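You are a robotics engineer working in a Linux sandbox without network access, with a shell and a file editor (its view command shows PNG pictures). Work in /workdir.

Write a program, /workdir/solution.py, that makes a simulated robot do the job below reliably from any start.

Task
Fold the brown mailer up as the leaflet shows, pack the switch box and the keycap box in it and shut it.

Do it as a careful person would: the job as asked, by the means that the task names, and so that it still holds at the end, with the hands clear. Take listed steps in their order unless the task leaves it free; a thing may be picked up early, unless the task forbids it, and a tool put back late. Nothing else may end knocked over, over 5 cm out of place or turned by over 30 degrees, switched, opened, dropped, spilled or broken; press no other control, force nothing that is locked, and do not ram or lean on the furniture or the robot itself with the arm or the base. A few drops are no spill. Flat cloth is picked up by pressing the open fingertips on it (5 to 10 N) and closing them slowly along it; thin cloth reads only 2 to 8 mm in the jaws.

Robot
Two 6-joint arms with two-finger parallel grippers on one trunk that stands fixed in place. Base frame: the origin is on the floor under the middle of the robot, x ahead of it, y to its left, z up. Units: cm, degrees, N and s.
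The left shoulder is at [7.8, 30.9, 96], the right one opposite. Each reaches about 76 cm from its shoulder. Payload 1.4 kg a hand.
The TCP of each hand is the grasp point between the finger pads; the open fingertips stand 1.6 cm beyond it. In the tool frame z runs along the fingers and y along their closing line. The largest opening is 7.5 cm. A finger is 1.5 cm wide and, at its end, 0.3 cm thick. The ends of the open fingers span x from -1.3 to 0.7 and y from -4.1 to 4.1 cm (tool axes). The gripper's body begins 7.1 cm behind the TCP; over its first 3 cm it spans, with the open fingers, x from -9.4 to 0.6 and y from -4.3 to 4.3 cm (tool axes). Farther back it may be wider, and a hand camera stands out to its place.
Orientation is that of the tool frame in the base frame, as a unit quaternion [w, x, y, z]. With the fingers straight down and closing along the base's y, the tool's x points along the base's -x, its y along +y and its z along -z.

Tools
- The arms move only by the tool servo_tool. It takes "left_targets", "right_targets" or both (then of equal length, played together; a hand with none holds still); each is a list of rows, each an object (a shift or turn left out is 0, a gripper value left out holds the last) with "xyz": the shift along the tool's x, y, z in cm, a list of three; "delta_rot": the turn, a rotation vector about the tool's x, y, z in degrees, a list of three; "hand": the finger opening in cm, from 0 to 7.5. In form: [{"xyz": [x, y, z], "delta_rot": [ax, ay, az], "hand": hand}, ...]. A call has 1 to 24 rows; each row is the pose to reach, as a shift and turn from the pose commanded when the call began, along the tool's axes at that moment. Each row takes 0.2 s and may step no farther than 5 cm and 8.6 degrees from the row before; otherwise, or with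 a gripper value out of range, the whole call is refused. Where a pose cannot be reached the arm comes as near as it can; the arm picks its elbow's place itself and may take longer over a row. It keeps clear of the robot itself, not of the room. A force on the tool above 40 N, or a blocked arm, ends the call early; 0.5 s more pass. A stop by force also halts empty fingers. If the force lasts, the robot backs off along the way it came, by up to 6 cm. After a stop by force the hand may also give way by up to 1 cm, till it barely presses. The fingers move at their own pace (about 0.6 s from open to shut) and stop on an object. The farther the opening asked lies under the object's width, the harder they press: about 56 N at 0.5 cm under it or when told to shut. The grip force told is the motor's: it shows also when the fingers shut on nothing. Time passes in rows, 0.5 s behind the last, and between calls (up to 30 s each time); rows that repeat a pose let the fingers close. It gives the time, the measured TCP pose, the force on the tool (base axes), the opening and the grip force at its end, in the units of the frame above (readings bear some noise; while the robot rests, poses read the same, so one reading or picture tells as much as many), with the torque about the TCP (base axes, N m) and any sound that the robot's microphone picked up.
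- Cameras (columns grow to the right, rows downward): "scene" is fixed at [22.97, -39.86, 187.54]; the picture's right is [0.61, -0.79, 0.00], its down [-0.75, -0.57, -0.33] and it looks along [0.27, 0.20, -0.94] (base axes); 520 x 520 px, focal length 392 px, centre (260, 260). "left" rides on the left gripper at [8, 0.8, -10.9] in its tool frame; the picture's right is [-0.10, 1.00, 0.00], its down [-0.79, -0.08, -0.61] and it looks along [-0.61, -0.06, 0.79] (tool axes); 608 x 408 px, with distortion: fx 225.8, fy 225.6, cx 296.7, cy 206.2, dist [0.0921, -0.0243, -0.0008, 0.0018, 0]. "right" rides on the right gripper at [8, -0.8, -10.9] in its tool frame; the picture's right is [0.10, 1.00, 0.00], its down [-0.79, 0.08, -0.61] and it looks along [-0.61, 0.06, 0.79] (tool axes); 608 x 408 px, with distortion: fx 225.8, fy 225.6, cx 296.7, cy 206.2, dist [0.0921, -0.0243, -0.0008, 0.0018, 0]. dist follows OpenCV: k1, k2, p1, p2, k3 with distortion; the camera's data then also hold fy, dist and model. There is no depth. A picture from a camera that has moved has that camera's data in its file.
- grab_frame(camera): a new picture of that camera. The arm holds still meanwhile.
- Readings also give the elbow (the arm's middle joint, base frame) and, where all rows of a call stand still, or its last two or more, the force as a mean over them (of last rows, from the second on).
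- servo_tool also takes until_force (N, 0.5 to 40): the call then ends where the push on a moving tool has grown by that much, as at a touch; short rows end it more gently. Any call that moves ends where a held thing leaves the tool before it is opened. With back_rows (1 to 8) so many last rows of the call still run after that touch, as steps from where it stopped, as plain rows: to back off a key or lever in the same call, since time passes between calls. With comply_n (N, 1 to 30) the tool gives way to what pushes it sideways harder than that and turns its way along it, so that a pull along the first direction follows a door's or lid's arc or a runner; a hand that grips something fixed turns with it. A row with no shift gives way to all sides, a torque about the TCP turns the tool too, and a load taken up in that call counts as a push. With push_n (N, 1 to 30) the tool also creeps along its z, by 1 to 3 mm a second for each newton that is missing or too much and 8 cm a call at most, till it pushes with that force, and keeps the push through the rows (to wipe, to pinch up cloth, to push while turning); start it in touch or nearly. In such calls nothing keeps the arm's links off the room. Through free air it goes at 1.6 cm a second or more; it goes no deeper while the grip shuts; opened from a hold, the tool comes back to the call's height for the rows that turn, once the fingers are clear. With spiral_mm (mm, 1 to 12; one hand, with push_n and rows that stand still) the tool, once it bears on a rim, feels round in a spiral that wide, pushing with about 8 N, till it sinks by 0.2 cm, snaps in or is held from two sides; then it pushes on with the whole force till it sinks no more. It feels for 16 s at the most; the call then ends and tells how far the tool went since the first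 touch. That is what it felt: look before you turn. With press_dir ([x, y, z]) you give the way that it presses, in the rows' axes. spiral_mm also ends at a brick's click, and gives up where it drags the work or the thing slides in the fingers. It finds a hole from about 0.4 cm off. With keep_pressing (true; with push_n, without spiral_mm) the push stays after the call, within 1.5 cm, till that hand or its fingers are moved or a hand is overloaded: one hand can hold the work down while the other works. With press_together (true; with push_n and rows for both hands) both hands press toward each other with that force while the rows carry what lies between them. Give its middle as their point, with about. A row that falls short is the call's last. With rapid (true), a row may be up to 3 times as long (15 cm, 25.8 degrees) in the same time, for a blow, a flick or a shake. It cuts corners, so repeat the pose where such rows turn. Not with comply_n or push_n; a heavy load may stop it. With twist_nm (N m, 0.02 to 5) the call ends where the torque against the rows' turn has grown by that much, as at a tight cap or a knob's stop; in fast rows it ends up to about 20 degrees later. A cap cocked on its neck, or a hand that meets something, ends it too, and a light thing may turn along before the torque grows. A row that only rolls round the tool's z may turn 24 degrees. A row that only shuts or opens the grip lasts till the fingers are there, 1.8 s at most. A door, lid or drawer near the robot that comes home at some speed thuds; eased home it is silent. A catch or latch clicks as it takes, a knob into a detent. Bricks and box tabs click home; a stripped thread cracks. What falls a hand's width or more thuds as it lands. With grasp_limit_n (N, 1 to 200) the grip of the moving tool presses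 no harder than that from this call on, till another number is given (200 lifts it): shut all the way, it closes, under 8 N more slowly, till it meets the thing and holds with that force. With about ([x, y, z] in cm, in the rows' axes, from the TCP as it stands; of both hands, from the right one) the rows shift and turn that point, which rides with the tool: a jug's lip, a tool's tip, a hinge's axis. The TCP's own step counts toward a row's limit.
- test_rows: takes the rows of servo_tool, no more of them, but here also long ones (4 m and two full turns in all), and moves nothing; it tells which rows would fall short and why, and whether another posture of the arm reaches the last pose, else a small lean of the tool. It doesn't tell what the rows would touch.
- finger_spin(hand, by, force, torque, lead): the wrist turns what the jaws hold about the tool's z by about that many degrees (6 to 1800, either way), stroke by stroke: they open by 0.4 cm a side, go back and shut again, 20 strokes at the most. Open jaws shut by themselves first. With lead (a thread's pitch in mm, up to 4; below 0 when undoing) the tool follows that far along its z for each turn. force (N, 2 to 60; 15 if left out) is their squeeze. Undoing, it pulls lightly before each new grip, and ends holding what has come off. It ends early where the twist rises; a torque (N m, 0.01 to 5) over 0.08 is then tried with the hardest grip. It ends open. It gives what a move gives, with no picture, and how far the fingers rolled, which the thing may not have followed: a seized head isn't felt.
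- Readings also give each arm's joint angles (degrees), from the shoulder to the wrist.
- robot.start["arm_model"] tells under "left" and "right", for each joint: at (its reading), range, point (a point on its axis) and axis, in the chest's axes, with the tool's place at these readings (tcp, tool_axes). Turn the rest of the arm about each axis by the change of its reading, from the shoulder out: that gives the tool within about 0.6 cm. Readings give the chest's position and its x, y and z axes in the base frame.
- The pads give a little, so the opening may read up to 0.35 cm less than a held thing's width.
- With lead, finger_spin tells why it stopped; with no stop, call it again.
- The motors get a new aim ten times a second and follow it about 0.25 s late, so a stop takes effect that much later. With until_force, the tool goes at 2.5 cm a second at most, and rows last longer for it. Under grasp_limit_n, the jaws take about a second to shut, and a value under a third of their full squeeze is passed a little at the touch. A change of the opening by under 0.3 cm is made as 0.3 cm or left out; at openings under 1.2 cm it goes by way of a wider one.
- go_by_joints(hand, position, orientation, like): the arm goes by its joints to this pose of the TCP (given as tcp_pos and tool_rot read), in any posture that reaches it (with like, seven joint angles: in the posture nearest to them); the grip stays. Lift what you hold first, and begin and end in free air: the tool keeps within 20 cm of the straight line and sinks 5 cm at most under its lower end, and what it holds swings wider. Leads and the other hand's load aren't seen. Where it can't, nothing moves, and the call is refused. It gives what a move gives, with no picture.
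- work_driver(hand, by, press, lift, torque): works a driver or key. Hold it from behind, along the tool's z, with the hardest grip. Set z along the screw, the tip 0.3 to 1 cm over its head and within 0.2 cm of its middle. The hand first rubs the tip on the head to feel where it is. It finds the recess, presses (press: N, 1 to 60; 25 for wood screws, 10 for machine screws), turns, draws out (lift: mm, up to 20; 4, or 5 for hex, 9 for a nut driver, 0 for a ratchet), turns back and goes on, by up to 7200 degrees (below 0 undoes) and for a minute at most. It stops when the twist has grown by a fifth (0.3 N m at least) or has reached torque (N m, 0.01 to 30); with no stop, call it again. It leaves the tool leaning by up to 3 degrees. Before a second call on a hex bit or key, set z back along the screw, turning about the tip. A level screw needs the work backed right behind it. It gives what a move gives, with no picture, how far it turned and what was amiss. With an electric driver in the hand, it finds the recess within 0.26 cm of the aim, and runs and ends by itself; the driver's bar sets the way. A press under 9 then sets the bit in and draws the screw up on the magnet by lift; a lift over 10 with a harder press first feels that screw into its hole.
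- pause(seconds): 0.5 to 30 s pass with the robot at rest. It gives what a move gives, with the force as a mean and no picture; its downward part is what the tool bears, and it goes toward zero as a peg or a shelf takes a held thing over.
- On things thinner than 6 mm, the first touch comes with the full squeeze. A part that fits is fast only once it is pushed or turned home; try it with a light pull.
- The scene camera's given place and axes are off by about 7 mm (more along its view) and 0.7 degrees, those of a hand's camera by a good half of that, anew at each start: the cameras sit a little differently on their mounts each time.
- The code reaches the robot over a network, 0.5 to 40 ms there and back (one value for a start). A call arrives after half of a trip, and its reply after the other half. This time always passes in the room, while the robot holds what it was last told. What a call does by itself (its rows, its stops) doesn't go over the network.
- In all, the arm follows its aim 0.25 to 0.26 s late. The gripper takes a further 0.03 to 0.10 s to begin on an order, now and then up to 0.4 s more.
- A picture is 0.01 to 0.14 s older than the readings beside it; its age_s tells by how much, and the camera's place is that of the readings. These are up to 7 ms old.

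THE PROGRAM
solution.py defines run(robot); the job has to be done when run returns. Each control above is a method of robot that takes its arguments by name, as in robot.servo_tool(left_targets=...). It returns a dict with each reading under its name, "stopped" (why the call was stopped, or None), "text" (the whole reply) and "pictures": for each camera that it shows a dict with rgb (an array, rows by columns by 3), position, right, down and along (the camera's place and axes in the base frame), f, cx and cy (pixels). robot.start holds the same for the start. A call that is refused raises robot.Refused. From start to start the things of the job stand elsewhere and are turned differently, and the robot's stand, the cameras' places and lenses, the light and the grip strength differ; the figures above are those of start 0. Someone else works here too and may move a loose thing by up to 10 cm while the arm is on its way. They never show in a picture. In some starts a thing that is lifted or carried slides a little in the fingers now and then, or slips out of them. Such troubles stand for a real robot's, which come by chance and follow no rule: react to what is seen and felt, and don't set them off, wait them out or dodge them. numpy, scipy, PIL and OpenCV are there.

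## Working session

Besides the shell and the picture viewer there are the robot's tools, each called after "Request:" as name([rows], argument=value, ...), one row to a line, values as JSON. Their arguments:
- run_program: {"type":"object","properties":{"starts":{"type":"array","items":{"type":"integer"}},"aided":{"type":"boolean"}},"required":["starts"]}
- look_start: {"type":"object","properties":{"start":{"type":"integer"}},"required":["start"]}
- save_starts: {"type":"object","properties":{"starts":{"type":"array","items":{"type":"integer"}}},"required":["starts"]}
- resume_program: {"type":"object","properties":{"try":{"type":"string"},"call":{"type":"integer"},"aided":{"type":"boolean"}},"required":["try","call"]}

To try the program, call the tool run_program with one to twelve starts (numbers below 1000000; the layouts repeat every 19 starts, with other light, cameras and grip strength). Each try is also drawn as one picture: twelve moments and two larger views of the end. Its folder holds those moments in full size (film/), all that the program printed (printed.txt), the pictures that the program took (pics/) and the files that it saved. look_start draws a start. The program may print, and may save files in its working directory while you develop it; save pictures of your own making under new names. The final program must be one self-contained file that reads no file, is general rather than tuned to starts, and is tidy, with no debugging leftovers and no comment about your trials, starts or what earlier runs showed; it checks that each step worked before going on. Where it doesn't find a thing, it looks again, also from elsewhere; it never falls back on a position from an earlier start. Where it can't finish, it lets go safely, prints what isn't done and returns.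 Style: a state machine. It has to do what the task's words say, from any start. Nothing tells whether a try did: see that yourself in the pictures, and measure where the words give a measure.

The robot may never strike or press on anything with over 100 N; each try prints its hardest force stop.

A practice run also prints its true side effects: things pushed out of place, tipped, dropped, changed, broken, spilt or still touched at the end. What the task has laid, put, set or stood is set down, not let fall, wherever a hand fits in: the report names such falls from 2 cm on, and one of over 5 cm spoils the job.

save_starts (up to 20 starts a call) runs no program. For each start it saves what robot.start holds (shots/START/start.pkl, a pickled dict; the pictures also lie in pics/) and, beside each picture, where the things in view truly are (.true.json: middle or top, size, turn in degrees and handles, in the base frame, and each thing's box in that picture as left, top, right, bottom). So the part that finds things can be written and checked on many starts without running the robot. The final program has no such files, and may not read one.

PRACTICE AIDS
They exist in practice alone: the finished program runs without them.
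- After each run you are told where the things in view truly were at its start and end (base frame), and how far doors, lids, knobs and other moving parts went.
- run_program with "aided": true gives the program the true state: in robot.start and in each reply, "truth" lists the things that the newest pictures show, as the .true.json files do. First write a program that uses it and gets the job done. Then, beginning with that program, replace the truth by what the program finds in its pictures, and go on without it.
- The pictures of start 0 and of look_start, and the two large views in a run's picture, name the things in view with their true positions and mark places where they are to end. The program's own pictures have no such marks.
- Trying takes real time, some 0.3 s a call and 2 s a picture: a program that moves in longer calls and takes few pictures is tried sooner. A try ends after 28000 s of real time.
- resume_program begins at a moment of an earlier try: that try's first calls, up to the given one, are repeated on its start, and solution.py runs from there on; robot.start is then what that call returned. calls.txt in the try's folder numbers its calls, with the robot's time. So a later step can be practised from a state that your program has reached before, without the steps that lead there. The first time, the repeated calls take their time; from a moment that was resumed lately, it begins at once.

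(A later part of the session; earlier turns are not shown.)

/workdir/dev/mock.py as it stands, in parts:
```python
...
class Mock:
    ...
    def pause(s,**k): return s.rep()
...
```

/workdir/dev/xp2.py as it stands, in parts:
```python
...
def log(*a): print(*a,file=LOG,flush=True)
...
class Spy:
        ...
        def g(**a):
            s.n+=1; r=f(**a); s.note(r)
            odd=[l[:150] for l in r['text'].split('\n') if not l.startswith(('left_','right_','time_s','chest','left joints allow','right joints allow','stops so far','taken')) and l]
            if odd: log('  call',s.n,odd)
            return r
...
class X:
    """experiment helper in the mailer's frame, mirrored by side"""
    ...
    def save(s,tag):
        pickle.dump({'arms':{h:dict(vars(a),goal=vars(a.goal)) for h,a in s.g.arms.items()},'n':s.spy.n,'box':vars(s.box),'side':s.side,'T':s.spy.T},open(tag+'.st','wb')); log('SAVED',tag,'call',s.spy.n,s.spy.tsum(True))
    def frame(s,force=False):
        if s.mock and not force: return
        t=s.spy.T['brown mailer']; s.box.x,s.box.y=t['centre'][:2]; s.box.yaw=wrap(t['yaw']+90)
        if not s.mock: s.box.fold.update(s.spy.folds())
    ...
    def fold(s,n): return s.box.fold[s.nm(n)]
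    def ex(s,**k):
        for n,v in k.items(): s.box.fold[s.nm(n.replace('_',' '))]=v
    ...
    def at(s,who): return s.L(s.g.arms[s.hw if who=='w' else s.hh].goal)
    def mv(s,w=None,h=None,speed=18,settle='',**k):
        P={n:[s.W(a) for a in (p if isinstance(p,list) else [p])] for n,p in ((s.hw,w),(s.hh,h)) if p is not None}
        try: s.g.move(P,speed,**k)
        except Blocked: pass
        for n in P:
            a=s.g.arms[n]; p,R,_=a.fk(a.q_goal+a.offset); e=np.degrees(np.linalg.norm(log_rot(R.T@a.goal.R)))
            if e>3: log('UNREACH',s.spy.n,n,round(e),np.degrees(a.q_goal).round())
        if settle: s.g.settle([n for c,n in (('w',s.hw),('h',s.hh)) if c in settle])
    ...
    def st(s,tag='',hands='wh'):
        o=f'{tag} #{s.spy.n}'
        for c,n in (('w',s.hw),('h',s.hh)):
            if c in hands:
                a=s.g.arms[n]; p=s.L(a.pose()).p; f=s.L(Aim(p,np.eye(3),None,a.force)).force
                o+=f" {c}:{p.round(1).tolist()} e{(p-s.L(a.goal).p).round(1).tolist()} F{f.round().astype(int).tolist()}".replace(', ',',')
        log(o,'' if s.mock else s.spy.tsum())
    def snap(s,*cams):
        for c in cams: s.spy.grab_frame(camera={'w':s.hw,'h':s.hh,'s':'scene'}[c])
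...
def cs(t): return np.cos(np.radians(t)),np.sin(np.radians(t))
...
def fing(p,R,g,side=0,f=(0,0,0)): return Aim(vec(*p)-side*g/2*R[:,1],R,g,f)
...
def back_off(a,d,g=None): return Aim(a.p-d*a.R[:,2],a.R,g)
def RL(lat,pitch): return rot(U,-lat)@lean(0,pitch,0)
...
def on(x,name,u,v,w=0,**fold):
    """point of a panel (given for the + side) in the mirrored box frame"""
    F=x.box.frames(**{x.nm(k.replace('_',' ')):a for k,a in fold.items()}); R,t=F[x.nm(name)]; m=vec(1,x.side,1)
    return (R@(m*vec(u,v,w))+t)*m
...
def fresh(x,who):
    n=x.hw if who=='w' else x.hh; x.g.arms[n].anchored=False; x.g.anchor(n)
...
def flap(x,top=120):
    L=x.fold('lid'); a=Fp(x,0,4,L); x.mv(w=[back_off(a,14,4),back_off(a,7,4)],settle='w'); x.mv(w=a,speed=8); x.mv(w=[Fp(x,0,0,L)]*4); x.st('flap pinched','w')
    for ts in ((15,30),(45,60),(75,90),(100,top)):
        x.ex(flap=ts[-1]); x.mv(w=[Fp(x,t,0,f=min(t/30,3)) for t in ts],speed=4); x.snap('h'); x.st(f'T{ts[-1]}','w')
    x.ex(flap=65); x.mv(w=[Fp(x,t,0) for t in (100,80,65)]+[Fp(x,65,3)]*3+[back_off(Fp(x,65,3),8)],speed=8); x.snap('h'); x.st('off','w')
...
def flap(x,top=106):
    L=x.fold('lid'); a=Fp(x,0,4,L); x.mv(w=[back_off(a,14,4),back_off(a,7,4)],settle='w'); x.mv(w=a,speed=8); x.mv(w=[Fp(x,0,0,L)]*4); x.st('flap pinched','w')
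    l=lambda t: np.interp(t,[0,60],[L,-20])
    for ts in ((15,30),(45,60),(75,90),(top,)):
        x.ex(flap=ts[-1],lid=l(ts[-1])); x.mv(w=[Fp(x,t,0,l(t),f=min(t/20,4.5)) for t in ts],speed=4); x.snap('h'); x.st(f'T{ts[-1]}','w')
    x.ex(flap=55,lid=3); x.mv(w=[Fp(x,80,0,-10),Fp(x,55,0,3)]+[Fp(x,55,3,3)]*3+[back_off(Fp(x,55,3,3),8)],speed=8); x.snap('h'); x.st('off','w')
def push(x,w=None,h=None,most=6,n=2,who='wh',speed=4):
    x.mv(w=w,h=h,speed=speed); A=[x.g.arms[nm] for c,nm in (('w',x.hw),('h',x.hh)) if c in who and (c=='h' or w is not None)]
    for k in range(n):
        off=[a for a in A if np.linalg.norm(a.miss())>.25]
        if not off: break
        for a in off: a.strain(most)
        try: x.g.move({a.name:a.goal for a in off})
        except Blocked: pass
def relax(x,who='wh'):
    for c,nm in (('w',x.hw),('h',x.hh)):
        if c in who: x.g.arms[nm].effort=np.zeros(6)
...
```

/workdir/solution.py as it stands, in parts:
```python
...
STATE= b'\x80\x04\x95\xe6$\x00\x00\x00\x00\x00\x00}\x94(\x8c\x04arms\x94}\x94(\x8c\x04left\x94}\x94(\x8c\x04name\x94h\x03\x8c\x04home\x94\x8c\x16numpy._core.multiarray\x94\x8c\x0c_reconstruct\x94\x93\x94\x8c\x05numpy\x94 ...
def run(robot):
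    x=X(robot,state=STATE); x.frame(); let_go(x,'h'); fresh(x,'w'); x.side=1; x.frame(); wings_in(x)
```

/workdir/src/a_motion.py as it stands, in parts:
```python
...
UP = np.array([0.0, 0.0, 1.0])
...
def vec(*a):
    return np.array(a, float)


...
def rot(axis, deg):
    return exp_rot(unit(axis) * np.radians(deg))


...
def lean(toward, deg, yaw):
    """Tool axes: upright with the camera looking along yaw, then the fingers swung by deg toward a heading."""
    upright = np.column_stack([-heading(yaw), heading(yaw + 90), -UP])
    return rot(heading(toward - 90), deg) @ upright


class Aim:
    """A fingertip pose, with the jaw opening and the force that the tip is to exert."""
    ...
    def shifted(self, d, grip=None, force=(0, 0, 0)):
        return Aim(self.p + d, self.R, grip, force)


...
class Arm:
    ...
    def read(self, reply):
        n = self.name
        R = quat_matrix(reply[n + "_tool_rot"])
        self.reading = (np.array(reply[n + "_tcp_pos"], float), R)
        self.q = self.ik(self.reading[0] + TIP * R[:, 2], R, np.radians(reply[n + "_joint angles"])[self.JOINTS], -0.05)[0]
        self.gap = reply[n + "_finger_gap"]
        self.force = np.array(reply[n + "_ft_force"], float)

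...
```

Request:
resume_program(try="048_start18", call=321, aided=true)

```text
start 18: the program ran to its end; ended at 807 s after 47 calls; force stops 0; side effects: none; picture: runs/049_start18/film.png
truly, at the start (base frame, cm): brown mailer middle [46.7, -5.1, 74.1], turned -65.0 degrees; switch box middle [43.2, 23.0, 74.8], turned 169.0 degrees; brown mailer inside top [47.1, -4.9, 74.3], turned -65.0 degrees; keycap box middle [44.4, -28.8, 74.8], turned -149.0 degrees; screen spray middle [44.0, 45.6, 79.5], turned -90.0 degrees; air blower middle [43.5, 52.3, 79.8], turned -90.0 degrees; red lens brush middle [43.0, 58.8, 78.8], turned -90.0 degrees; putty pot middle [52.5, 48.3, 76.9], turned -90.0 degrees; folded teal t-shirt middle [56.4, -52.6, 76.9], turned -89.0 degrees; lens fluid bottle middle [53.0, 55.3, 77.4], turned -90.0 degrees; folded black t-shirt middle [58.1, -52.1, 74.9], turned -91.0 degrees; cleaning caddy middle [53.3, 52.8, 75.2], turned -90.0 degrees; brown mailer left inner wall middle [39.2, 11.3, 74.1], turned to -0.0 degrees (shut 90.0, open 0.0); brown mailer left wall top middle [40.5, 8.5, 74.1], turned to -0.0 degrees (shut 90.0, open 0.0); brown mailer right front ear middle [44.1, -18.2, 74.1], turned to -0.0 degrees (shut 90.0, open 0.0)
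truly, at the end (base frame, cm): brown mailer middle [39.5, 1.3, 74.1], turned -87.0 degrees; switch box middle [38.0, 25.3, 74.8], turned 146.0 degrees; brown mailer inside top [39.9, 1.3, 74.3], turned -87.0 degrees; keycap box middle [43.8, -29.1, 74.8], turned -144.0 degrees; brown mailer left lid wing middle [42.4, 10.3, 84.9], turned to 54.7 degrees (shut 90.0, open 0.0); brown mailer right lid wing middle [43.2, -7.5, 84.9], turned to 54.1 degrees (shut 90.0, open 0.0); brown mailer left wall top middle [39.2, 9.8, 80.0], turned to 82.6 degrees (shut 90.0, open 0.0); brown mailer right wall top middle [39.9, -7.3, 80.0], turned to 79.6 degrees (shut 90.0, open 0.0); brown mailer left back ear middle [42.0, 9.9, 76.9], turned to 89.4 degrees (shut 90.0, open 0.0); brown mailer left outer wall middle [39.1, 10.1, 77.1], turned to 89.6 degrees (shut 90.0, open 0.0); brown mailer left inner wall middle [39.2, 9.4, 77.2], turned to 96.7 degrees (shut 90.0, open 0.0); brown mailer right outer wall middle [39.9, -7.6, 77.1], turned to 89.6 degrees (shut 90.0, open 0.0); brown mailer right inner wall middle [39.9, -6.9, 77.3], turned to 99.6 degrees (shut 90.0, open 0.0); brown mailer lid middle [44.5, 1.5, 84.9], turned to 1.7 degrees (shut 90.0, open 0.0); brown mailer tuck flap middle [42.4, 1.4, 91.6], turned to 45.5 degrees (shut 90.0, open 0.0); brown mailer back wall middle [44.7, 1.5, 77.1], turned to 90.3 degrees (shut 90.0, open 0.0)
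truly, parts that move: brown mailer left inner wall turns from 90 (shut) to 0 (open) degrees: -0 at the start, -0 to 97.3 on the way, 96.7 at the end; brown mailer left wall top turns from 90 (shut) to 0 (open) degrees: -0 at the start, -0 to 83.4 on the way, 82.6 at the end; brown mailer right front ear turns from 90 (shut) to 0 (open) degrees: -0 at the start, -0 to 89.6 on the way, 89.4 at the end; brown mailer left outer wall turns from 90 (shut) to 0 (open) degrees: 89.5 at the start, 89.5 to 90.2 on the way, 89.6 at the end; brown mailer right outer wall turns from 90 (shut) to 0 (open) degrees: 90 at the start, 89.6 to 90.1 on the way, 89.6 at the end; brown mailer right inner wall turns from 90 (shut) to 0 (open) degrees: 100.2 at the start, 99.6 to 100.3 on the way, 99.6 at the end; brown mailer left front ear turns from 90 (shut) to 0 (open) degrees: 89.4 at the start, 89.4 to 89.7 on the way, 89.4 at the end; brown mailer right wall top turns from 90 (shut) to 0 (open) degrees: 80.3 at the start, 79.6 to 80.3 on the way, 79.6 at the end
```

```bash
cd /workdir; dev/see 12 4 50 .7
```

```text
at wings #329 w:[4.0,10.6,12.4] e[0.1,0.1,-0.2] F[1,0,0] h:[4.0,-10.6,12.5] e[0.1,-0.1,-0.1] F[4,1,-1] M46.8,-0.8,0.1 -5 B=90 be+=89 be-=89 T=46 F=89 fe+=89 fe-=89 i+=97 i-=100 o+=90 o-=90 t+=83 t-=80 w+=55 w-=53
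w55 #332 w:[3.1,9.9,12.4] e[-0.0,0.0,-0.2] F[6,1,0] h:[3.2,-10.0,12.5] e[0.1,-0.1,-0.1] F[6,-1,-1] M46.5,-0.8,0.1 -6
w70 #336 w:[2.0,8.7,12.6] e[-0.6,-0.5,0.0] F[4,0,-2] h:[2.2,-8.8,12.7] e[-0.4,0.5,0.1] F[7,1,-1] M43.5,-0.6,0.1 -4
w85 #340 w:[2.1,7.9,13.1] e[-0.2,-0.6,0.5] F[4,0,0] h:[2.1,-8.1,13.0] e[-0.2,0.5,0.4] F[3,0,-2] M43.1,0.0,0.1 -5
w98 #344 w:[2.3,7.5,13.0] e[0.1,-0.3,0.4] F[-1,1,0] h:[2.4,-7.5,13.0] e[0.2,0.3,0.3] F[0,0,0] M43.1,0.0,0.1 -5
SAVED n call 344 M43.1,0.0,0.1 -5 B=90 be+=89 be-=89 T=46 F=89 fe+=89 fe-=89 i+=97 i-=100 o+=90 o-=90 t+=83 t-=80 w+=55 w-=54
L12 #348 w:[0.7,7.7,11.9] e[-0.2,-0.2,0.1] F[8,1,-2] h:[1.2,-7.8,12.1] e[0.3,0.1,0.2] F[3,-1,-1] M42.3,0.0,0.1 -1 L=2
L24 #351 w:[-0.3,7.8,11.0] e[-0.1,-0.0,0.1] F[7,1,0] h:[-0.1,-7.9,10.9] e[0.2,-0.0,0.0] F[3,-1,0] M41.4,0.4,0.1 1
L36 #355 w:[-1.3,7.8,9.7] e[-0.2,-0.0,0.1] F[1,0,-1] h:[-1.0,-7.9,9.7] e[0.1,-0.0,0.1] F[0,-1,1] M40.7,0.7,0.1 3
L46 #359 w:[-1.6,7.8,8.7] e[0.0,-0.0,0.2] F[0,0,2] h:[-1.6,-7.7,8.5] e[0.0,0.1,0.1] F[1,-1,2] M40.3,1.0,0.1 2
L54 #362 w:[-2.0,7.8,7.5] e[-0.1,-0.0,0.0] F[1,1,2] h:[-2.0,-7.8,7.6] e[-0.1,0.0,0.1] F[0,-2,3] M40.0,1.1,0.1 3
off #365 w:[-1.9,14.3,10.3] e[-0.0,0.1,-0.2] F[-2,-2,-3] h:[-1.9,-14.3,10.6] e[0.0,-0.0,0.1] F[2,1,-3] M39.5,1.3,0.1 3
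later #368 w:[-1.9,14.3,10.3] e[-0.0,0.1,-0.2] F[-2,-2,-3] h:[-1.9,-14.3,10.6] e[0.0,-0.0,0.1] F[2,1,-3] M39.5,1.3,0.1 3
SAVED o call 368 M39.5,1.3,0.1 3 B=90 be+=89 be-=90 T=46 F=89 fe+=89 fe-=89 i+=97 i-=100 L=2 o+=90 o-=90 t+=83 t-=80 w+=55 w-=54
```

View /workdir/tmp/a.png

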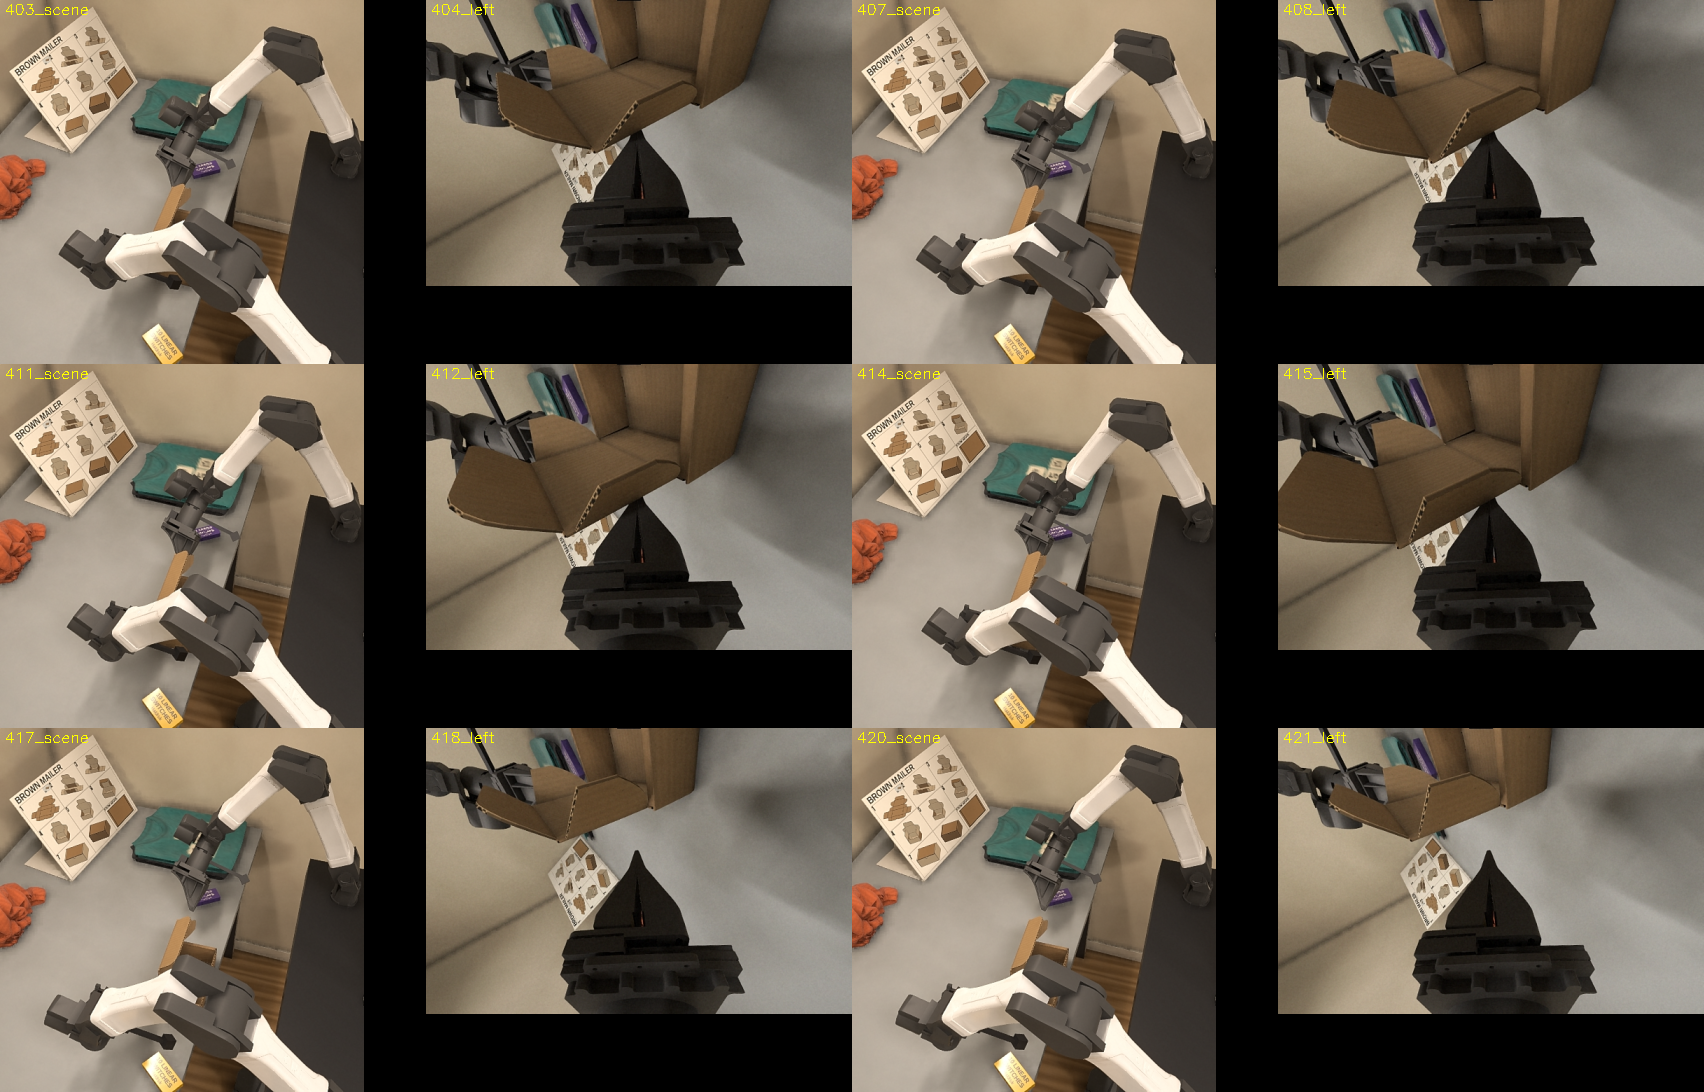

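```bash
cd /workdir; cat >> dev/xp2.py <<'E'
def Sq(x,v,g,f=0,back=.7,p=65,L=0):
    R=rot(V,-L+1)@lean(-90,p,-90); return fing(on(x,'lid',11+5.6,v,.15-back,lid=L),R,g,1,(0,-f,0))
def squash(x):
    a=Sq(x,13,3.9); x.mv(w=[back_off(a,6,3.9),a],settle='w'); x.st('beside','w')
    for v,f,w in ((9.5,1,60),(8,5,88),(6.5,5,115),(5,3,135)):
        x.ex(wing=w); push(x,w=[Sq(x,v,3.9,f)],who='w',n=1); x.snap('h'); x.st(f'v{v}')
    relax(x); x.ex(wing=170); x.mv(w=[Sq(x,4.5,g,0,.3) for g in (3,2,1,0,0,0,0)]); x.snap('h','w'); x.st('squashed'); log(x.g.arms[x.hw].gap)
    x.mv(w=[Sq(x,4.5,g,0,.6) for g in (1.5,3,4.5,6,7,7)]); x.ex(wing=95); x.mv(w=Sq(x,13,7)); x.snap('h','w'); x.st('off','w'); x.spy.pause(seconds=20); x.snap('w'); x.spy.shown={}; x.st('later','w')
E
cat > dev/h5.py <<'E'
def run(robot):
    x=X(robot,state=STATE); x.frame(); fresh(x,'w'); squash(x); x.save('p')
E
dev/mk h5 runs/048_start18/l.st
```

```text
beside #310|v9.5 #313|v8 #316|v6.5 #319|v5 #322|CLOSE 323 {rf:L: 0.5, rf:T: 0.5, rf:w-: 0.4}|squashed #325|0.0|off #329|later #331|
```

Request:
resume_program(try="048_start18", call=305, aided=true)

```text
start 18: the program ran to its end; ended at 790 s after 26 calls; force stops 0; side effects: mailer left side is still touched; mailer left inner is still touched; picture: runs/050_start18/film.png
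truly, at the start (base frame, cm): brown mailer middle [46.7, -5.1, 74.1], turned -65.0 degrees; switch box middle [43.2, 23.0, 74.8], turned 169.0 degrees; brown mailer inside top [47.1, -4.9, 74.3], turned -65.0 degrees; keycap box middle [44.4, -28.8, 74.8], turned -149.0 degrees; screen spray middle [44.0, 45.6, 79.5], turned -90.0 degrees; air blower middle [43.5, 52.3, 79.8], turned -90.0 degrees; red lens brush middle [43.0, 58.8, 78.8], turned -90.0 degrees; putty pot middle [52.5, 48.3, 76.9], turned -90.0 degrees; folded teal t-shirt middle [56.4, -52.6, 76.9], turned -89.0 degrees; lens fluid bottle middle [53.0, 55.3, 77.4], turned -90.0 degrees; folded black t-shirt middle [58.1, -52.1, 74.9], turned -91.0 degrees; cleaning caddy middle [53.3, 52.8, 75.2], turned -90.0 degrees; brown mailer left inner wall middle [39.2, 11.3, 74.1], turned to -0.0 degrees (shut 90.0, open 0.0); brown mailer left wall top middle [40.5, 8.5, 74.1], turned to -0.0 degrees (shut 90.0, open 0.0); brown mailer right front ear middle [44.1, -18.2, 74.1], turned to -0.0 degrees (shut 90.0, open 0.0)
truly, at the end (base frame, cm): brown mailer middle [46.8, -0.9, 74.1], turned -96.0 degrees; switch box middle [38.0, 25.3, 74.8], turned 146.0 degrees; keycap box middle [43.8, -29.1, 74.8], turned -144.0 degrees; brown mailer left front ear middle [44.8, 7.8, 76.9], turned to 89.4 degrees (shut 90.0, open 0.0); brown mailer left inner wall middle [47.7, 7.2, 77.2], turned to 97.2 degrees (shut 90.0, open 0.0); brown mailer left outer wall middle [47.8, 7.9, 77.1], turned to 89.6 degrees (shut 90.0, open 0.0); brown mailer left wall top middle [47.7, 7.5, 80.0], turned to 83.3 degrees (shut 90.0, open 0.0); brown mailer right lid wing middle [48.7, -8.8, 84.8], turned to 91.9 degrees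 (shut 90.0, open 0.0); brown mailer left lid wing middle [50.9, 7.6, 84.8], turned to 54.8 degrees (shut 90.0, open 0.0); brown mailer right wall top middle [45.8, -9.4, 80.0], turned to 79.5 degrees (shut 90.0, open 0.0); brown mailer front wall middle [41.6, -0.4, 77.0], turned to 89.5 degrees (shut 90.0, open 0.0); brown mailer right outer wall middle [45.8, -9.7, 77.1], turned to 89.6 degrees (shut 90.0, open 0.0); brown mailer right inner wall middle [45.9, -9.0, 77.3], turned to 99.7 degrees (shut 90.0, open 0.0); brown mailer back wall middle [51.9, -1.5, 77.1], turned to 89.4 degrees (shut 90.0, open 0.0); brown mailer lid middle [51.6, -1.5, 84.9], turned to 4.8 degrees (shut 90.0, open 0.0); brown mailer tuck flap middle [51.0, -1.4, 92.4], turned to 1.2 degrees (shut 90.0, open 0.0)
truly, parts that move: brown mailer left inner wall turns from 90 (shut) to 0 (open) degrees: -0 at the start, -0 to 97.2 on the way, 97.2 at the end; brown mailer left wall top turns from 90 (shut) to 0 (open) degrees: -0 at the start, -0 to 83.5 on the way, 83.3 at the end; brown mailer right front ear turns from 90 (shut) to 0 (open) degrees: -0 at the start, -0 to 89.6 on the way, 89.4 at the end; brown mailer left outer wall turns from 90 (shut) to 0 (open) degrees: 89.5 at the start, 89.5 to 90.4 on the way, 89.6 at the end; brown mailer right outer wall turns from 90 (shut) to 0 (open) degrees: 90 at the start, 89.6 to 90.1 on the way, 89.6 at the end; brown mailer right inner wall turns from 90 (shut) to 0 (open) degrees: 100.2 at the start, 99.6 to 100.3 on the way, 99.7 at the end; brown mailer left front ear turns from 90 (shut) to 0 (open) degrees: 89.4 at the start, 89.4 to 89.8 on the way, 89.4 at the end; brown mailer right wall top turns from 90 (shut) to 0 (open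) degrees: 80.3 at the start, 79.5 to 80.3 on the way, 79.5 at the end
```

```bash
cd /workdir; dev/see 6 3 50 .7
```

```text
beside #310 w:[4.2,13.0,11.7] e[0.1,-0.0,0.1] F[-1,1,-1] M46.7,-1.0,0.1 -6 B=89 be+=89 be-=89 F=89 fe+=89 fe-=89 i+=97 i-=100 L=6 o+=90 o-=90 t+=83 t-=80 w+=55 w-=54
v9.5 #313 w:[4.1,9.4,12.0] e[0.0,-0.1,0.4] F[5,1,-1] h:[-1.5,-8.8,2.9] e[0.0,-0.2,-0.3] F[-1,0,4] M46.7,-1.0,0.2 -6 w-=66
v8 #316 w:[3.6,7.2,11.7] e[-0.5,-0.8,0.1] F[-3,1,1] h:[-1.5,-8.8,2.9] e[0.0,-0.2,-0.3] F[0,0,4] M46.7,-1.0,0.3 -6 t1 w-=107
v6.5 #319 w:[3.8,6.3,11.3] e[-0.3,-0.2,-0.4] F[-9,2,2] h:[-1.5,-8.8,2.9] e[0.0,-0.2,-0.3] F[0,-1,5] M46.8,-1.0,0.3 -6 t1 L=3 w-=121
v5 #322 w:[4.3,5.2,11.4] e[0.2,0.2,-0.2] F[1,3,-1] h:[-1.5,-8.8,2.9] e[0.0,-0.2,-0.3] F[-1,0,4] M46.8,-1.0,0.3 -6 t1 w-=138
squashed #325 w:[5.2,4.9,11.5] e[-0.4,0.4,-0.1] F[-7,1,2] h:[-1.5,-8.8,2.9] e[0.0,-0.2,-0.3] F[-1,0,4] M46.8,-0.9,0.3 -6 t1 L=-0 w-=172
0.63
off #329 w:[2.9,13.0,11.6] e[0.3,0.0,-0.0] F[-6,-2,2] M46.8,-0.9,0.2 -6 L=5 w-=92
later #331 w:[2.9,13.0,11.6] e[0.3,0.0,-0.0] F[-6,-2,2] M46.8,-0.9,0.1 -6 B=89 be+=89 be-=89 F=90 fe+=89 fe-=89 i+=97 i-=100 L=5 o+=90 o-=90 t+=83 t-=80 w+=55 w-=92
SAVED p call 331 M46.8,-0.9,0.1 -6 B=89 be+=89 be-=89 F=90 fe+=89 fe-=89 i+=97 i-=100 L=5 o+=90 o-=90 t+=83 t-=80 w+=55 w-=92
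```

```bash
cd /workdir; cat >> dev/xp2.py <<'E'
def Wl(g,z=2.,f=0,u=-2.2): return Aim((u,-8.5,z),RL(0,48),g,(0,0,-f))
def hold_wall(x):
    x.mv(h=[Wl(3.5,11,u=-5),Wl(3.5,8,u=-3.5)],settle='h'); x.mv(h=[Wl(3.5,4.2)],speed=8); x.mv(h=[Wl(0,4.2)]*4+[Wl(0,4.2,3)]); x.st('holding','h')
def let_go(x,who):
    a=x.at(who); x.mv(**{who:[a.shifted(0*UP,3.5)]*3+[a.shifted(vec(-2,0,5),3.5),a.shifted(vec(-6,0,9),3.5)]}); fresh(x,who)
def Cs(x,L,T,rf=3.9,rl=3.9,g=None,v=2.,f=0,pit=None):
    a=on(x,'flap',20.93+rf,v,0,lid=L,flap=T); b=on(x,'lid',20.93-rl,v,0,lid=L); d=b-a
    pit=max(np.degrees(np.arctan2(d[2],d[0])),-15) if pit is None else pit
    return fing(a,rot(V,-pit)@lean(-90,28,-90),min(np.linalg.norm(d),7.4) if g is None else g,-1,(0,0,-f))
def shut(x):
    L,T=x.fold('lid'),x.fold('flap'); a=Cs(x,L,T,g=7.4); x.mv(w=[a.shifted(vec(0,6,5),7.4),a.shifted(1.5*UP)],settle='w'); x.st('above','w')
    for L,T,f in ((20,48,1),(35,53,2),(45,60,2),(46,75,2),(46,90,2),(48,108,2),(57,108,3),(65,106,3)):
        x.ex(lid=L,flap=T); x.mv(w=Cs(x,L,T,f=f),speed=3); x.mv(w=[Cs(x,L,T,f=f)]*2); x.snap('h'); x.st(f'L{L} T{T} g{x.g.arms[x.hw].gap}','w')
    x.save('r')
    for L,g,pit,f in ((70,6,22,5),(78,7.4,12,8),(90,7.4,0,10)):
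        x.ex(lid=L,flap=95); x.mv(w=fing(on(x,'lid',17.,2,0,lid=L),rot(V,-pit)@lean(-90,28,-90),g,1,(0,0,-f)),speed=2); x.snap('h'); x.st(f'L{L}','w')
    x.mv(w=x.at('w').shifted(8*UP)); x.snap('h'); x.st('off','w'); x.spy.pause(seconds=30); x.snap('h','w'); x.spy.shown={}; x.st('later','w')
E
cat > dev/h6.py <<'E'
def run(robot):
    x=X(robot,state=STATE); x.ex(wing=92); x.frame(); x.mv(w=Aim((-8,14,14),RL(10,45),3.5)); x.side=1; hold_wall(x); let_go(x,'w'); x.frame(); squash(x); x.frame(); flap(x); let_go(x,'h')
    x.mv(h=Aim((2,-22,12),lean(90,50,90),7)); fresh(x,'w'); x.frame(); x.save('q'); shut(x)
E
dev/mk h6 runs/050_start18/p.st
```

```text
CLOSE 337 {rf:F: 0.6}|CLOSE 338 {rf:fe-: 0.6, rf:o-: 0.5, rf:t-: 0.5, rf:i-: 0.6}|holding #338|CLOSE 339 {lf:F: 0.5}|beside #344|v9.5 #347|v8 #350|v6.5 #352|v5 #355|CLOSE 356 {lf:L: 0.4, lf:T: 0.5, lf:w+: 0.4}|squashed #358|0.0|off #362|later #364|CLOSE 365 {l:ik: -4.1}|CLOSE 370 {lf:T: 0.8}|flap pinched #370|T30 #372|T60 #374|T90 #376|CLOSE 377 {lf:w+: 0.8}|T100 #378|CLOSE 379 {lf:T: 0.4}|off #380|CLOSE 385 {l:ik: -20.5}|UNREACH 385 left 19 [ 25.  62.  21.  84.  53. -72.]|above #388|UNREACH 389 left 11 [ 28.  65.  21.  84.  58. -58.]|UNREACH 390 left 11 [ 28.  65.  21.  84.  58. -58.]|L20 T48 g7.247675562535026 #391|CLOSE 392 {l:ik: -13.0}|UNREACH 392 left 13 [ 30.  68.  21.  84.  60. -50.]|UNREACH 393 left 13 [ 30.  68.  21.  84.  60. -50.]|L35 T53 g7.114347364428735 #394|L45 T60 g6.904998149518617 #397|L46 T75 g6.370784482974248 #400|L46 T90 g5.727564927611031 #403|L48 T108 g4.827430066193771 #406|L57 T108 g4.827430066193774 #409|L65 T106 g4.933747833600161 #412|L70 #414|L78 #416|L90 #418|off #420|later #423|
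```

```bash
cd /workdir; python3 - <<'E'
s=open('dev/xp2.py').read()
s=s.replace("pit=max(np.degrees(np.arctan2(d[2],d[0])),-15)","pit=max(np.degrees(np.arctan2(d[2],d[0])),np.interp(L,[5,45],[5,-12]))").replace("lean(-90,28,-90)","lean(-90,42,-90)")
open('dev/xp2.py','w').write(s)
E
dev/mk h6 runs/050_start18/p.st
```

```text
CLOSE 337 {rf:F: 0.6}|CLOSE 338 {rf:fe-: 0.6, rf:o-: 0.5, rf:t-: 0.5, rf:i-: 0.6}|holding #338|CLOSE 339 {lf:F: 0.5}|beside #344|v9.5 #347|v8 #350|v6.5 #352|v5 #355|CLOSE 356 {lf:L: 0.4, lf:T: 0.5, lf:w+: 0.4}|squashed #358|0.0|off #362|later #364|CLOSE 365 {l:ik: -4.1}|CLOSE 370 {lf:T: 0.8}|flap pinched #370|T30 #372|T60 #374|T90 #376|CLOSE 377 {lf:w+: 0.8}|T100 #378|CLOSE 379 {lf:T: 0.4}|off #380|above #388|L20 T48 g7.247675562535026 #391|L35 T53 g7.114347364428735 #394|L45 T60 g6.904998149518617 #397|L46 T75 g6.370784482974248 #400|L46 T90 g5.727564927611031 #403|L48 T108 g4.827430066193771 #406|L57 T108 g4.827430066193774 #409|L65 T106 g4.933747833600161 #412|L70 #414|L78 #416|L90 #418|off #420|later #423|
```

Request:
resume_program(try="050_start18", call=331, aided=true)

```text
start 18: the program ran to its end; ended at 922 s after 89 calls; force stops 0; side effects: none; picture: runs/051_start18/film.png
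truly, at the start (base frame, cm): brown mailer middle [46.7, -5.1, 74.1], turned -65.0 degrees; switch box middle [43.2, 23.0, 74.8], turned 169.0 degrees; brown mailer inside top [47.1, -4.9, 74.3], turned -65.0 degrees; keycap box middle [44.4, -28.8, 74.8], turned -149.0 degrees; screen spray middle [44.0, 45.6, 79.5], turned -90.0 degrees; air blower middle [43.5, 52.3, 79.8], turned -90.0 degrees; red lens brush middle [43.0, 58.8, 78.8], turned -90.0 degrees; putty pot middle [52.5, 48.3, 76.9], turned -90.0 degrees; folded teal t-shirt middle [56.4, -52.6, 76.9], turned -89.0 degrees; lens fluid bottle middle [53.0, 55.3, 77.4], turned -90.0 degrees; folded black t-shirt middle [58.1, -52.1, 74.9], turned -91.0 degrees; cleaning caddy middle [53.3, 52.8, 75.2], turned -90.0 degrees; brown mailer left inner wall middle [39.2, 11.3, 74.1], turned to -0.0 degrees (shut 90.0, open 0.0); brown mailer left wall top middle [40.5, 8.5, 74.1], turned to -0.0 degrees (shut 90.0, open 0.0); brown mailer right front ear middle [44.1, -18.2, 74.1], turned to -0.0 degrees (shut 90.0, open 0.0)
truly, at the end (base frame, cm): brown mailer middle [42.9, -3.2, 74.1], turned -74.0 degrees; switch box middle [38.0, 25.3, 74.8], turned 146.0 degrees; keycap box middle [43.8, -29.1, 74.8], turned -144.0 degrees; brown mailer tuck flap middle [43.8, -2.9, 91.0], turned to 48.7 degrees (shut 90.0, open 0.0); brown mailer left lid wing middle [42.6, 5.3, 84.5], turned to 76.3 degrees (shut 90.0, open 0.0); brown mailer lid middle [46.8, -2.0, 84.9], turned to 9.4 degrees (shut 90.0, open 0.0); brown mailer left wall top middle [40.5, 5.0, 80.0], turned to 84.5 degrees (shut 90.0, open 0.0); brown mailer left inner wall middle [40.6, 4.6, 77.2], turned to 94.8 degrees (shut 90.0,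 open 0.0); brown mailer left outer wall middle [40.4, 5.3, 77.1], turned to 89.5 degrees (shut 90.0, open 0.0); brown mailer right lid wing middle [46.9, -10.0, 84.5], turned to 91.5 degrees (shut 90.0, open 0.0); brown mailer back wall middle [47.7, -1.8, 77.1], turned to 91.3 degrees (shut 90.0, open 0.0); brown mailer right wall top middle [45.3, -11.4, 80.0], turned to 77.9 degrees (shut 90.0, open 0.0); brown mailer front wall middle [37.9, -4.6, 77.0], turned to 89.5 degrees (shut 90.0, open 0.0); brown mailer right outer wall middle [45.3, -11.7, 77.1], turned to 89.6 degrees (shut 90.0, open 0.0); folded teal t-shirt middle [56.4, -52.6, 76.9], turned -89.0 degrees; folded black t-shirt middle [58.1, -52.1, 74.9], turned -91.0 degrees
truly, parts that move: brown mailer left inner wall turns from 90 (shut) to 0 (open) degrees: -0 at the start, -0 to 97.2 on the way, 94.8 at the end; brown mailer left wall top turns from 90 (shut) to 0 (open) degrees: -0 at the start, -0 to 84.5 on the way, 84.5 at the end; brown mailer right front ear turns from 90 (shut) to 0 (open) degrees: -0 at the start, -0 to 89.9 on the way, 89.5 at the end; brown mailer left front ear turns from 90 (shut) to 0 (open) degrees: 89.5 at the start, 89.4 to 89.8 on the way, 89.4 at the end; brown mailer left outer wall turns from 90 (shut) to 0 (open) degrees: 89.7 at the start, 89.5 to 90.4 on the way, 89.5 at the end; brown mailer left back ear turns from 90 (shut) to 0 (open) degrees: 89.5 at the start, 89.4 to 89.8 on the way, 89.4 at the end; brown mailer left lid wing turns from 90 (shut) to 0 (open) degrees: 54.9 at the start, 54.8 to 172 on the way, 76.3 at the end; brown mailer right lid wing turns from 90 (shut) to 0 (open) degrees: 54.1 at the start, 54 to 172 on the way, 91.5 at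 the end
```

```bash
cd /workdir; dev/see 12 4 50 .7
```

```text
holding #336 h:[-2.1,-8.5,4.1] e[0.1,0.0,-0.1] F[-3,-2,4] M46.8,-0.9,0.1 -6 B=89 be+=89 be-=89 F=90 fe+=89 fe-=89 i+=97 i-=101 L=5 o+=90 o-=90 t+=83 t-=80 w+=55 w-=92
beside #342 w:[4.0,13.1,11.5] e[0.0,0.1,-0.1] F[-8,-3,0] M46.8,-0.9,0.1 -6
v9.5 #345 w:[4.0,9.4,11.8] e[0.0,-0.1,0.1] F[3,2,0] h:[-2.0,-8.5,4.1] e[0.2,0.0,-0.1] F[-2,-1,4] M46.8,-0.9,0.2 -6 w+=65
v8 #348 w:[3.5,7.2,12.0] e[-0.5,-0.8,0.4] F[-10,-1,-1] h:[-2.0,-8.5,4.1] e[0.2,0.0,-0.1] F[-4,-2,4] M46.9,-1.0,0.2 -6 t1 w+=110
v6.5 #351 w:[3.8,6.2,11.7] e[-0.3,-0.3,0.1] F[7,3,-2] h:[-2.0,-8.5,4.1] e[0.2,-0.0,-0.1] F[-1,-1,4] M46.9,-1.0,0.3 -6 t1 w+=122
v5 #354 w:[4.1,5.3,11.4] e[0.0,0.3,-0.2] F[5,2,0] h:[-2.0,-8.5,4.1] e[0.2,-0.0,-0.1] F[-2,-2,4] M46.9,-1.0,0.3 -6 t1 w+=136
squashed #357 w:[5.2,4.9,11.6] e[-0.3,0.4,-0.0] F[-8,1,0] h:[-1.9,-8.6,4.1] e[0.3,-0.1,-0.1] F[-1,-2,4] M46.9,-1.1,0.3 -6 t1 L=-0 w+=172
0.56
off #361 w:[2.3,12.8,11.4] e[-0.2,-0.2,-0.3] F[-10,-4,1] M46.9,-1.1,0.1 -6 L=5 w+=94
later #363 w:[2.3,12.8,11.4] e[-0.2,-0.2,-0.3] F[-10,-4,1] M47.0,-1.1,0.1 -6 B=89 be+=89 be-=89 F=89 fe+=89 fe-=90 i+=97 i-=101 L=5 o+=90 o-=90 t+=82 t-=79 w+=94 w-=92
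flap pinched #367 w:[4.2,4.5,18.4] e[-0.1,-0.1,0.2] F[5,1,1] M47.0,-1.1,0.2 -6
T30 #369 w:[4.6,4.6,18.3] e[-0.7,-0.0,0.3] F[4,0,0] M47.0,-1.1,0.1 -6 T=19 L=2
T60 #371 w:[5.6,4.8,17.5] e[-0.1,0.2,0.2] F[1,1,2] M47.1,-1.1,0.2 -6 B=87 T=55 L=-8
T90 #373 w:[5.3,4.8,16.1] e[0.2,0.2,-0.1] F[-1,0,5] M47.2,-1.2,0.2 -6 T=88 L=-10
T100 #375 w:[5.2,4.8,15.7] e[0.1,0.2,-0.1] F[-6,1,3] M47.2,-1.2,0.2 -6 T=98
off #377 w:[1.5,11.8,19.7] e[0.4,-0.2,0.4] F[3,-2,-2] M47.2,-1.2,0.1 -6 B=89 T=49 L=-0
SAVED q call 381 M47.2,-1.2,0.1 -6 B=89 be+=89 be-=89 T=49 F=90 fe+=89 fe-=89 i+=97 i-=101 o+=90 o-=90 t+=82 t-=78 w+=94 w-=92
above #385 w:[7.1,2.1,22.4] e[0.6,0.1,1.9] F[5,-2,0] M47.2,-1.2,0.1 -6
L20 T48 g7.39 #388 w:[2.5,2.1,17.2] e[0.4,0.1,0.3] F[8,0,3] M47.2,-1.2,0.2 -6 t1 B=91 T=66 L=10
L35 T53 g7.1 #391 w:[-0.3,2.1,14.7] e[0.4,0.1,0.6] F[1,2,2] M47.1,-1.2,0.5 -6 t4 T=79 L=19
L45 T60 g6.8 #394 w:[-1.8,2.3,11.0] e[0.3,0.3,-0.6] F[1,0,2] M44.4,-1.1,0.1 -2 T=48 L=7
L46 T75 g6.4 #397 w:[-2.0,2.2,10.4] e[0.1,0.2,-0.4] F[7,-1,0] M44.0,-1.2,0.1 -2
L46 T90 g5.71 #400 w:[-1.9,2.3,10.0] e[-0.1,0.3,-0.3] F[6,-1,0] M43.5,-1.7,0.1 3 T=47
L48 T108 g4.82 #403 w:[-1.8,2.1,9.9] e[-0.3,0.1,0.2] F[5,-1,2] M44.1,-2.2,0.1 9 L=12 w+=88
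L57 T108 g4.85 #406 w:[-1.8,1.7,9.7] e[0.1,-0.3,1.0] F[2,-1,5] M44.2,-2.2,0.1 9 T=53 L=18 w+=85
L65 T106 g4.88 #409 w:[-1.9,1.3,9.4] e[0.4,-0.7,1.8] F[1,0,8] M44.5,-2.4,0.1 10 T=58 L=24 w+=81
SAVED r call 409 M44.5,-2.4,0.1 10 B=91 be+=89 be-=89 T=58 F=90 fe+=89 fe-=90 i+=97 i-=101 L=24 o+=90 o-=90 t+=82 t-=78 w+=81 w-=92
L70 #411 w:[-2.4,1.7,8.3] e[0.7,-0.3,1.2] F[-6,1,8] M44.6,-2.6,0.1 10 T=66 i+=95 L=22 t+=84 w+=76
L78 #413 w:[-3.0,2.4,7.3] e[1.1,0.4,0.6] F[-6,4,8] M44.6,-3.0,0.1 10 T=69 L=15
L90 #415 w:[-2.0,3.1,7.5] e[2.5,1.1,1.3] F[-6,5,14] M44.7,-3.0,1.0 10 t9 T=71
off #417 w:[-4.4,2.5,14.4] e[0.1,0.5,0.2] F[-1,1,-3] M42.9,-3.2,0.1 16 T=49 L=9
later #420 w:[-4.4,2.5,14.4] e[0.1,0.5,0.2] F[-1,1,-3] M42.9,-3.2,0.1 16 B=91 be+=89 be-=89 T=49 F=90 fe+=89 fe-=90 i+=95 i-=101 L=9 o+=90 o-=90 t+=84 t-=78 w+=76 w-=92
```

View /workdir/tmp/a.png

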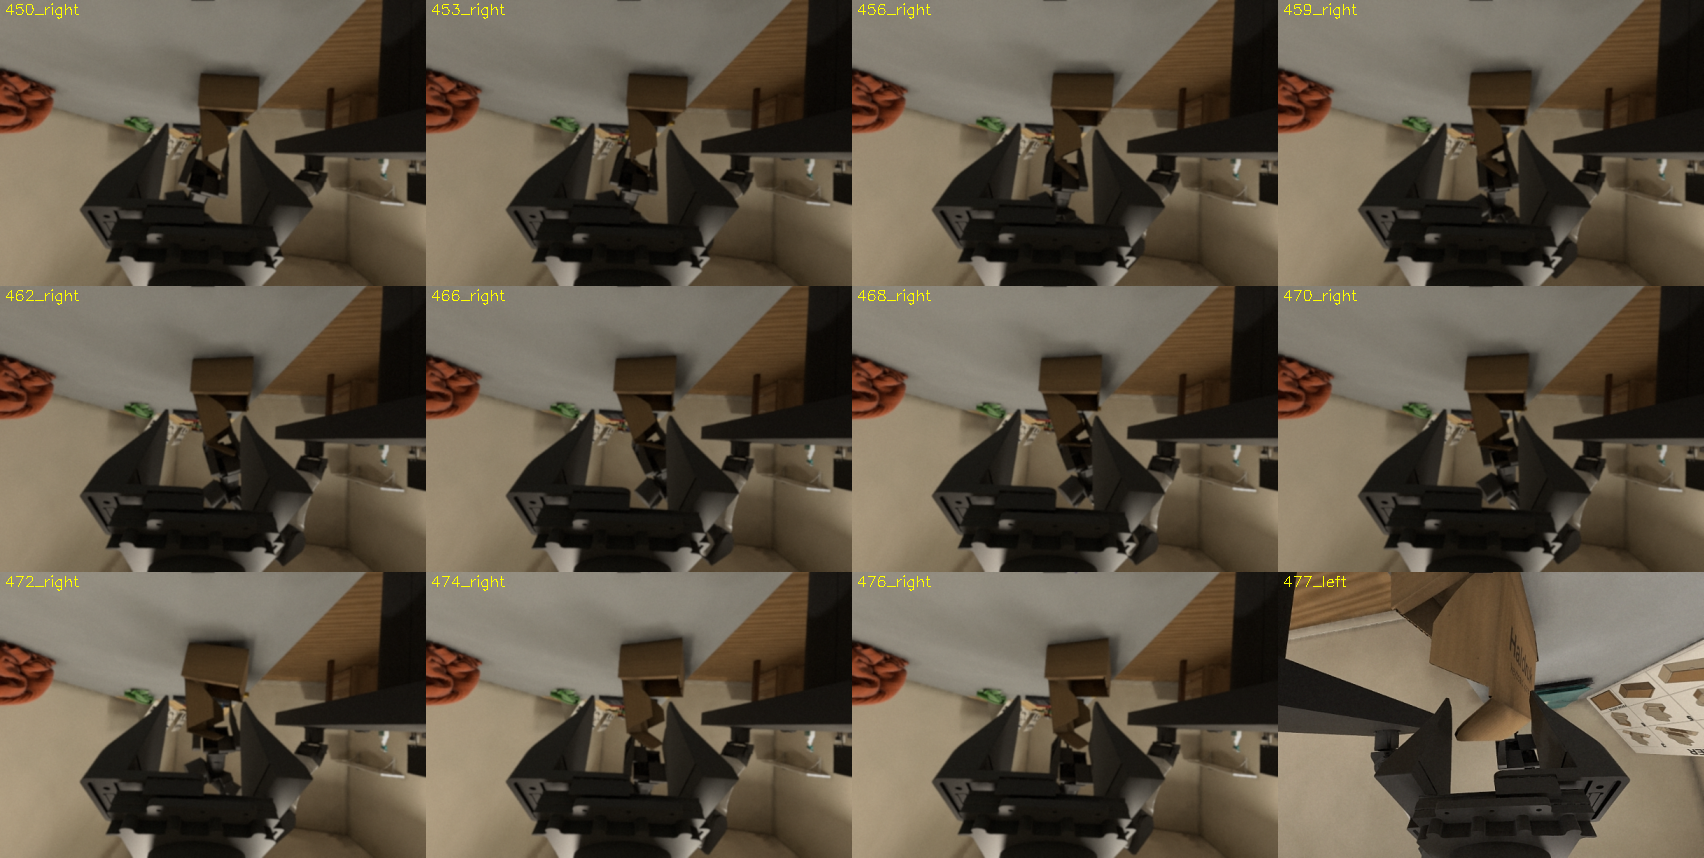

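```bash
cd /workdir; cat >> dev/xp2.py <<'E'
def Cs(x,L,T,pit,rf=3.1,g=None,v=1.5,f=0,slack=0):
    a=on(x,'flap',20.93+rf,v,0,lid=L,flap=T); b=on(x,'lid',20.93,v,0,lid=L); n=vec(cs(L)[0],0,cs(L)[1]); y=vec(cs(pit)[0],0,cs(pit)[1])
    return fing(a,rot(V,-pit)@lean(-90,42,-90),min((b-a)@n/(y@n)+slack,7.4) if g is None else g,-1,(0,0,-f))
def shut(x):
    L,T=x.fold('lid'),x.fold('flap'); a=Cs(x,L,T,15,g=5).shifted(.25*U,5); x.mv(w=[a.shifted(vec(-2,6,3),5),a.shifted(1.*UP)],settle='w'); x.st('above','w')
    for L,T,pit,g,f in ((4,62,12,5,1),(12,70,8,5.5,2),(22,72,2,6,2),(34,72,-4,6,2),(44,74,-6,None,2),(45,90,0,None,2),(47,108,10,None,2),(57,108,20,None,3),(66,106,28,None,3)):
        a=Cs(x,L,T,pit,g=g,f=f); x.ex(lid=L,flap=T); x.mv(w=a,speed=3); x.mv(w=[a]*2); x.snap('h'); x.st(f'L{L} T{T} g{x.g.arms[x.hw].gap}','w')
    x.save('r')
    for L,g,pit,f in ((70,5.5,22,5),(78,7.4,12,8),(90,7.4,0,10)):
        x.ex(lid=L,flap=95); x.mv(w=fing(on(x,'lid',17.8,1.5,0,lid=L),rot(V,-pit)@lean(-90,42,-90),g,1,(0,0,-f)),speed=2); x.snap('h'); x.st(f'L{L}','w')
    x.mv(w=x.at('w').shifted(8*UP)); x.snap('h'); x.st('off','w'); x.spy.pause(seconds=30); x.snap('h','w'); x.spy.shown={}; x.st('later','w')
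E
cat > dev/h7.py <<'E'
def run(robot):
    x=X(robot,state=STATE); x.frame(); shut(x)
E
dev/mk h7 runs/051_start18/q.st
```

```text
above #385|L4 T62 g5.0 #388|L12 T70 g5.5 #391|L22 T72 g6.0 #394|L34 T72 g6.0 #397|L44 T74 g4.777108481521436 #400|L45 T90 g4.59179184061041 #403|L47 T108 g3.9547172818301655 #406|L57 T108 g3.954717281830169 #409|L66 T106 g4.039500803720748 #412|L70 #414|L78 #416|L90 #418|off #420|later #423|
```

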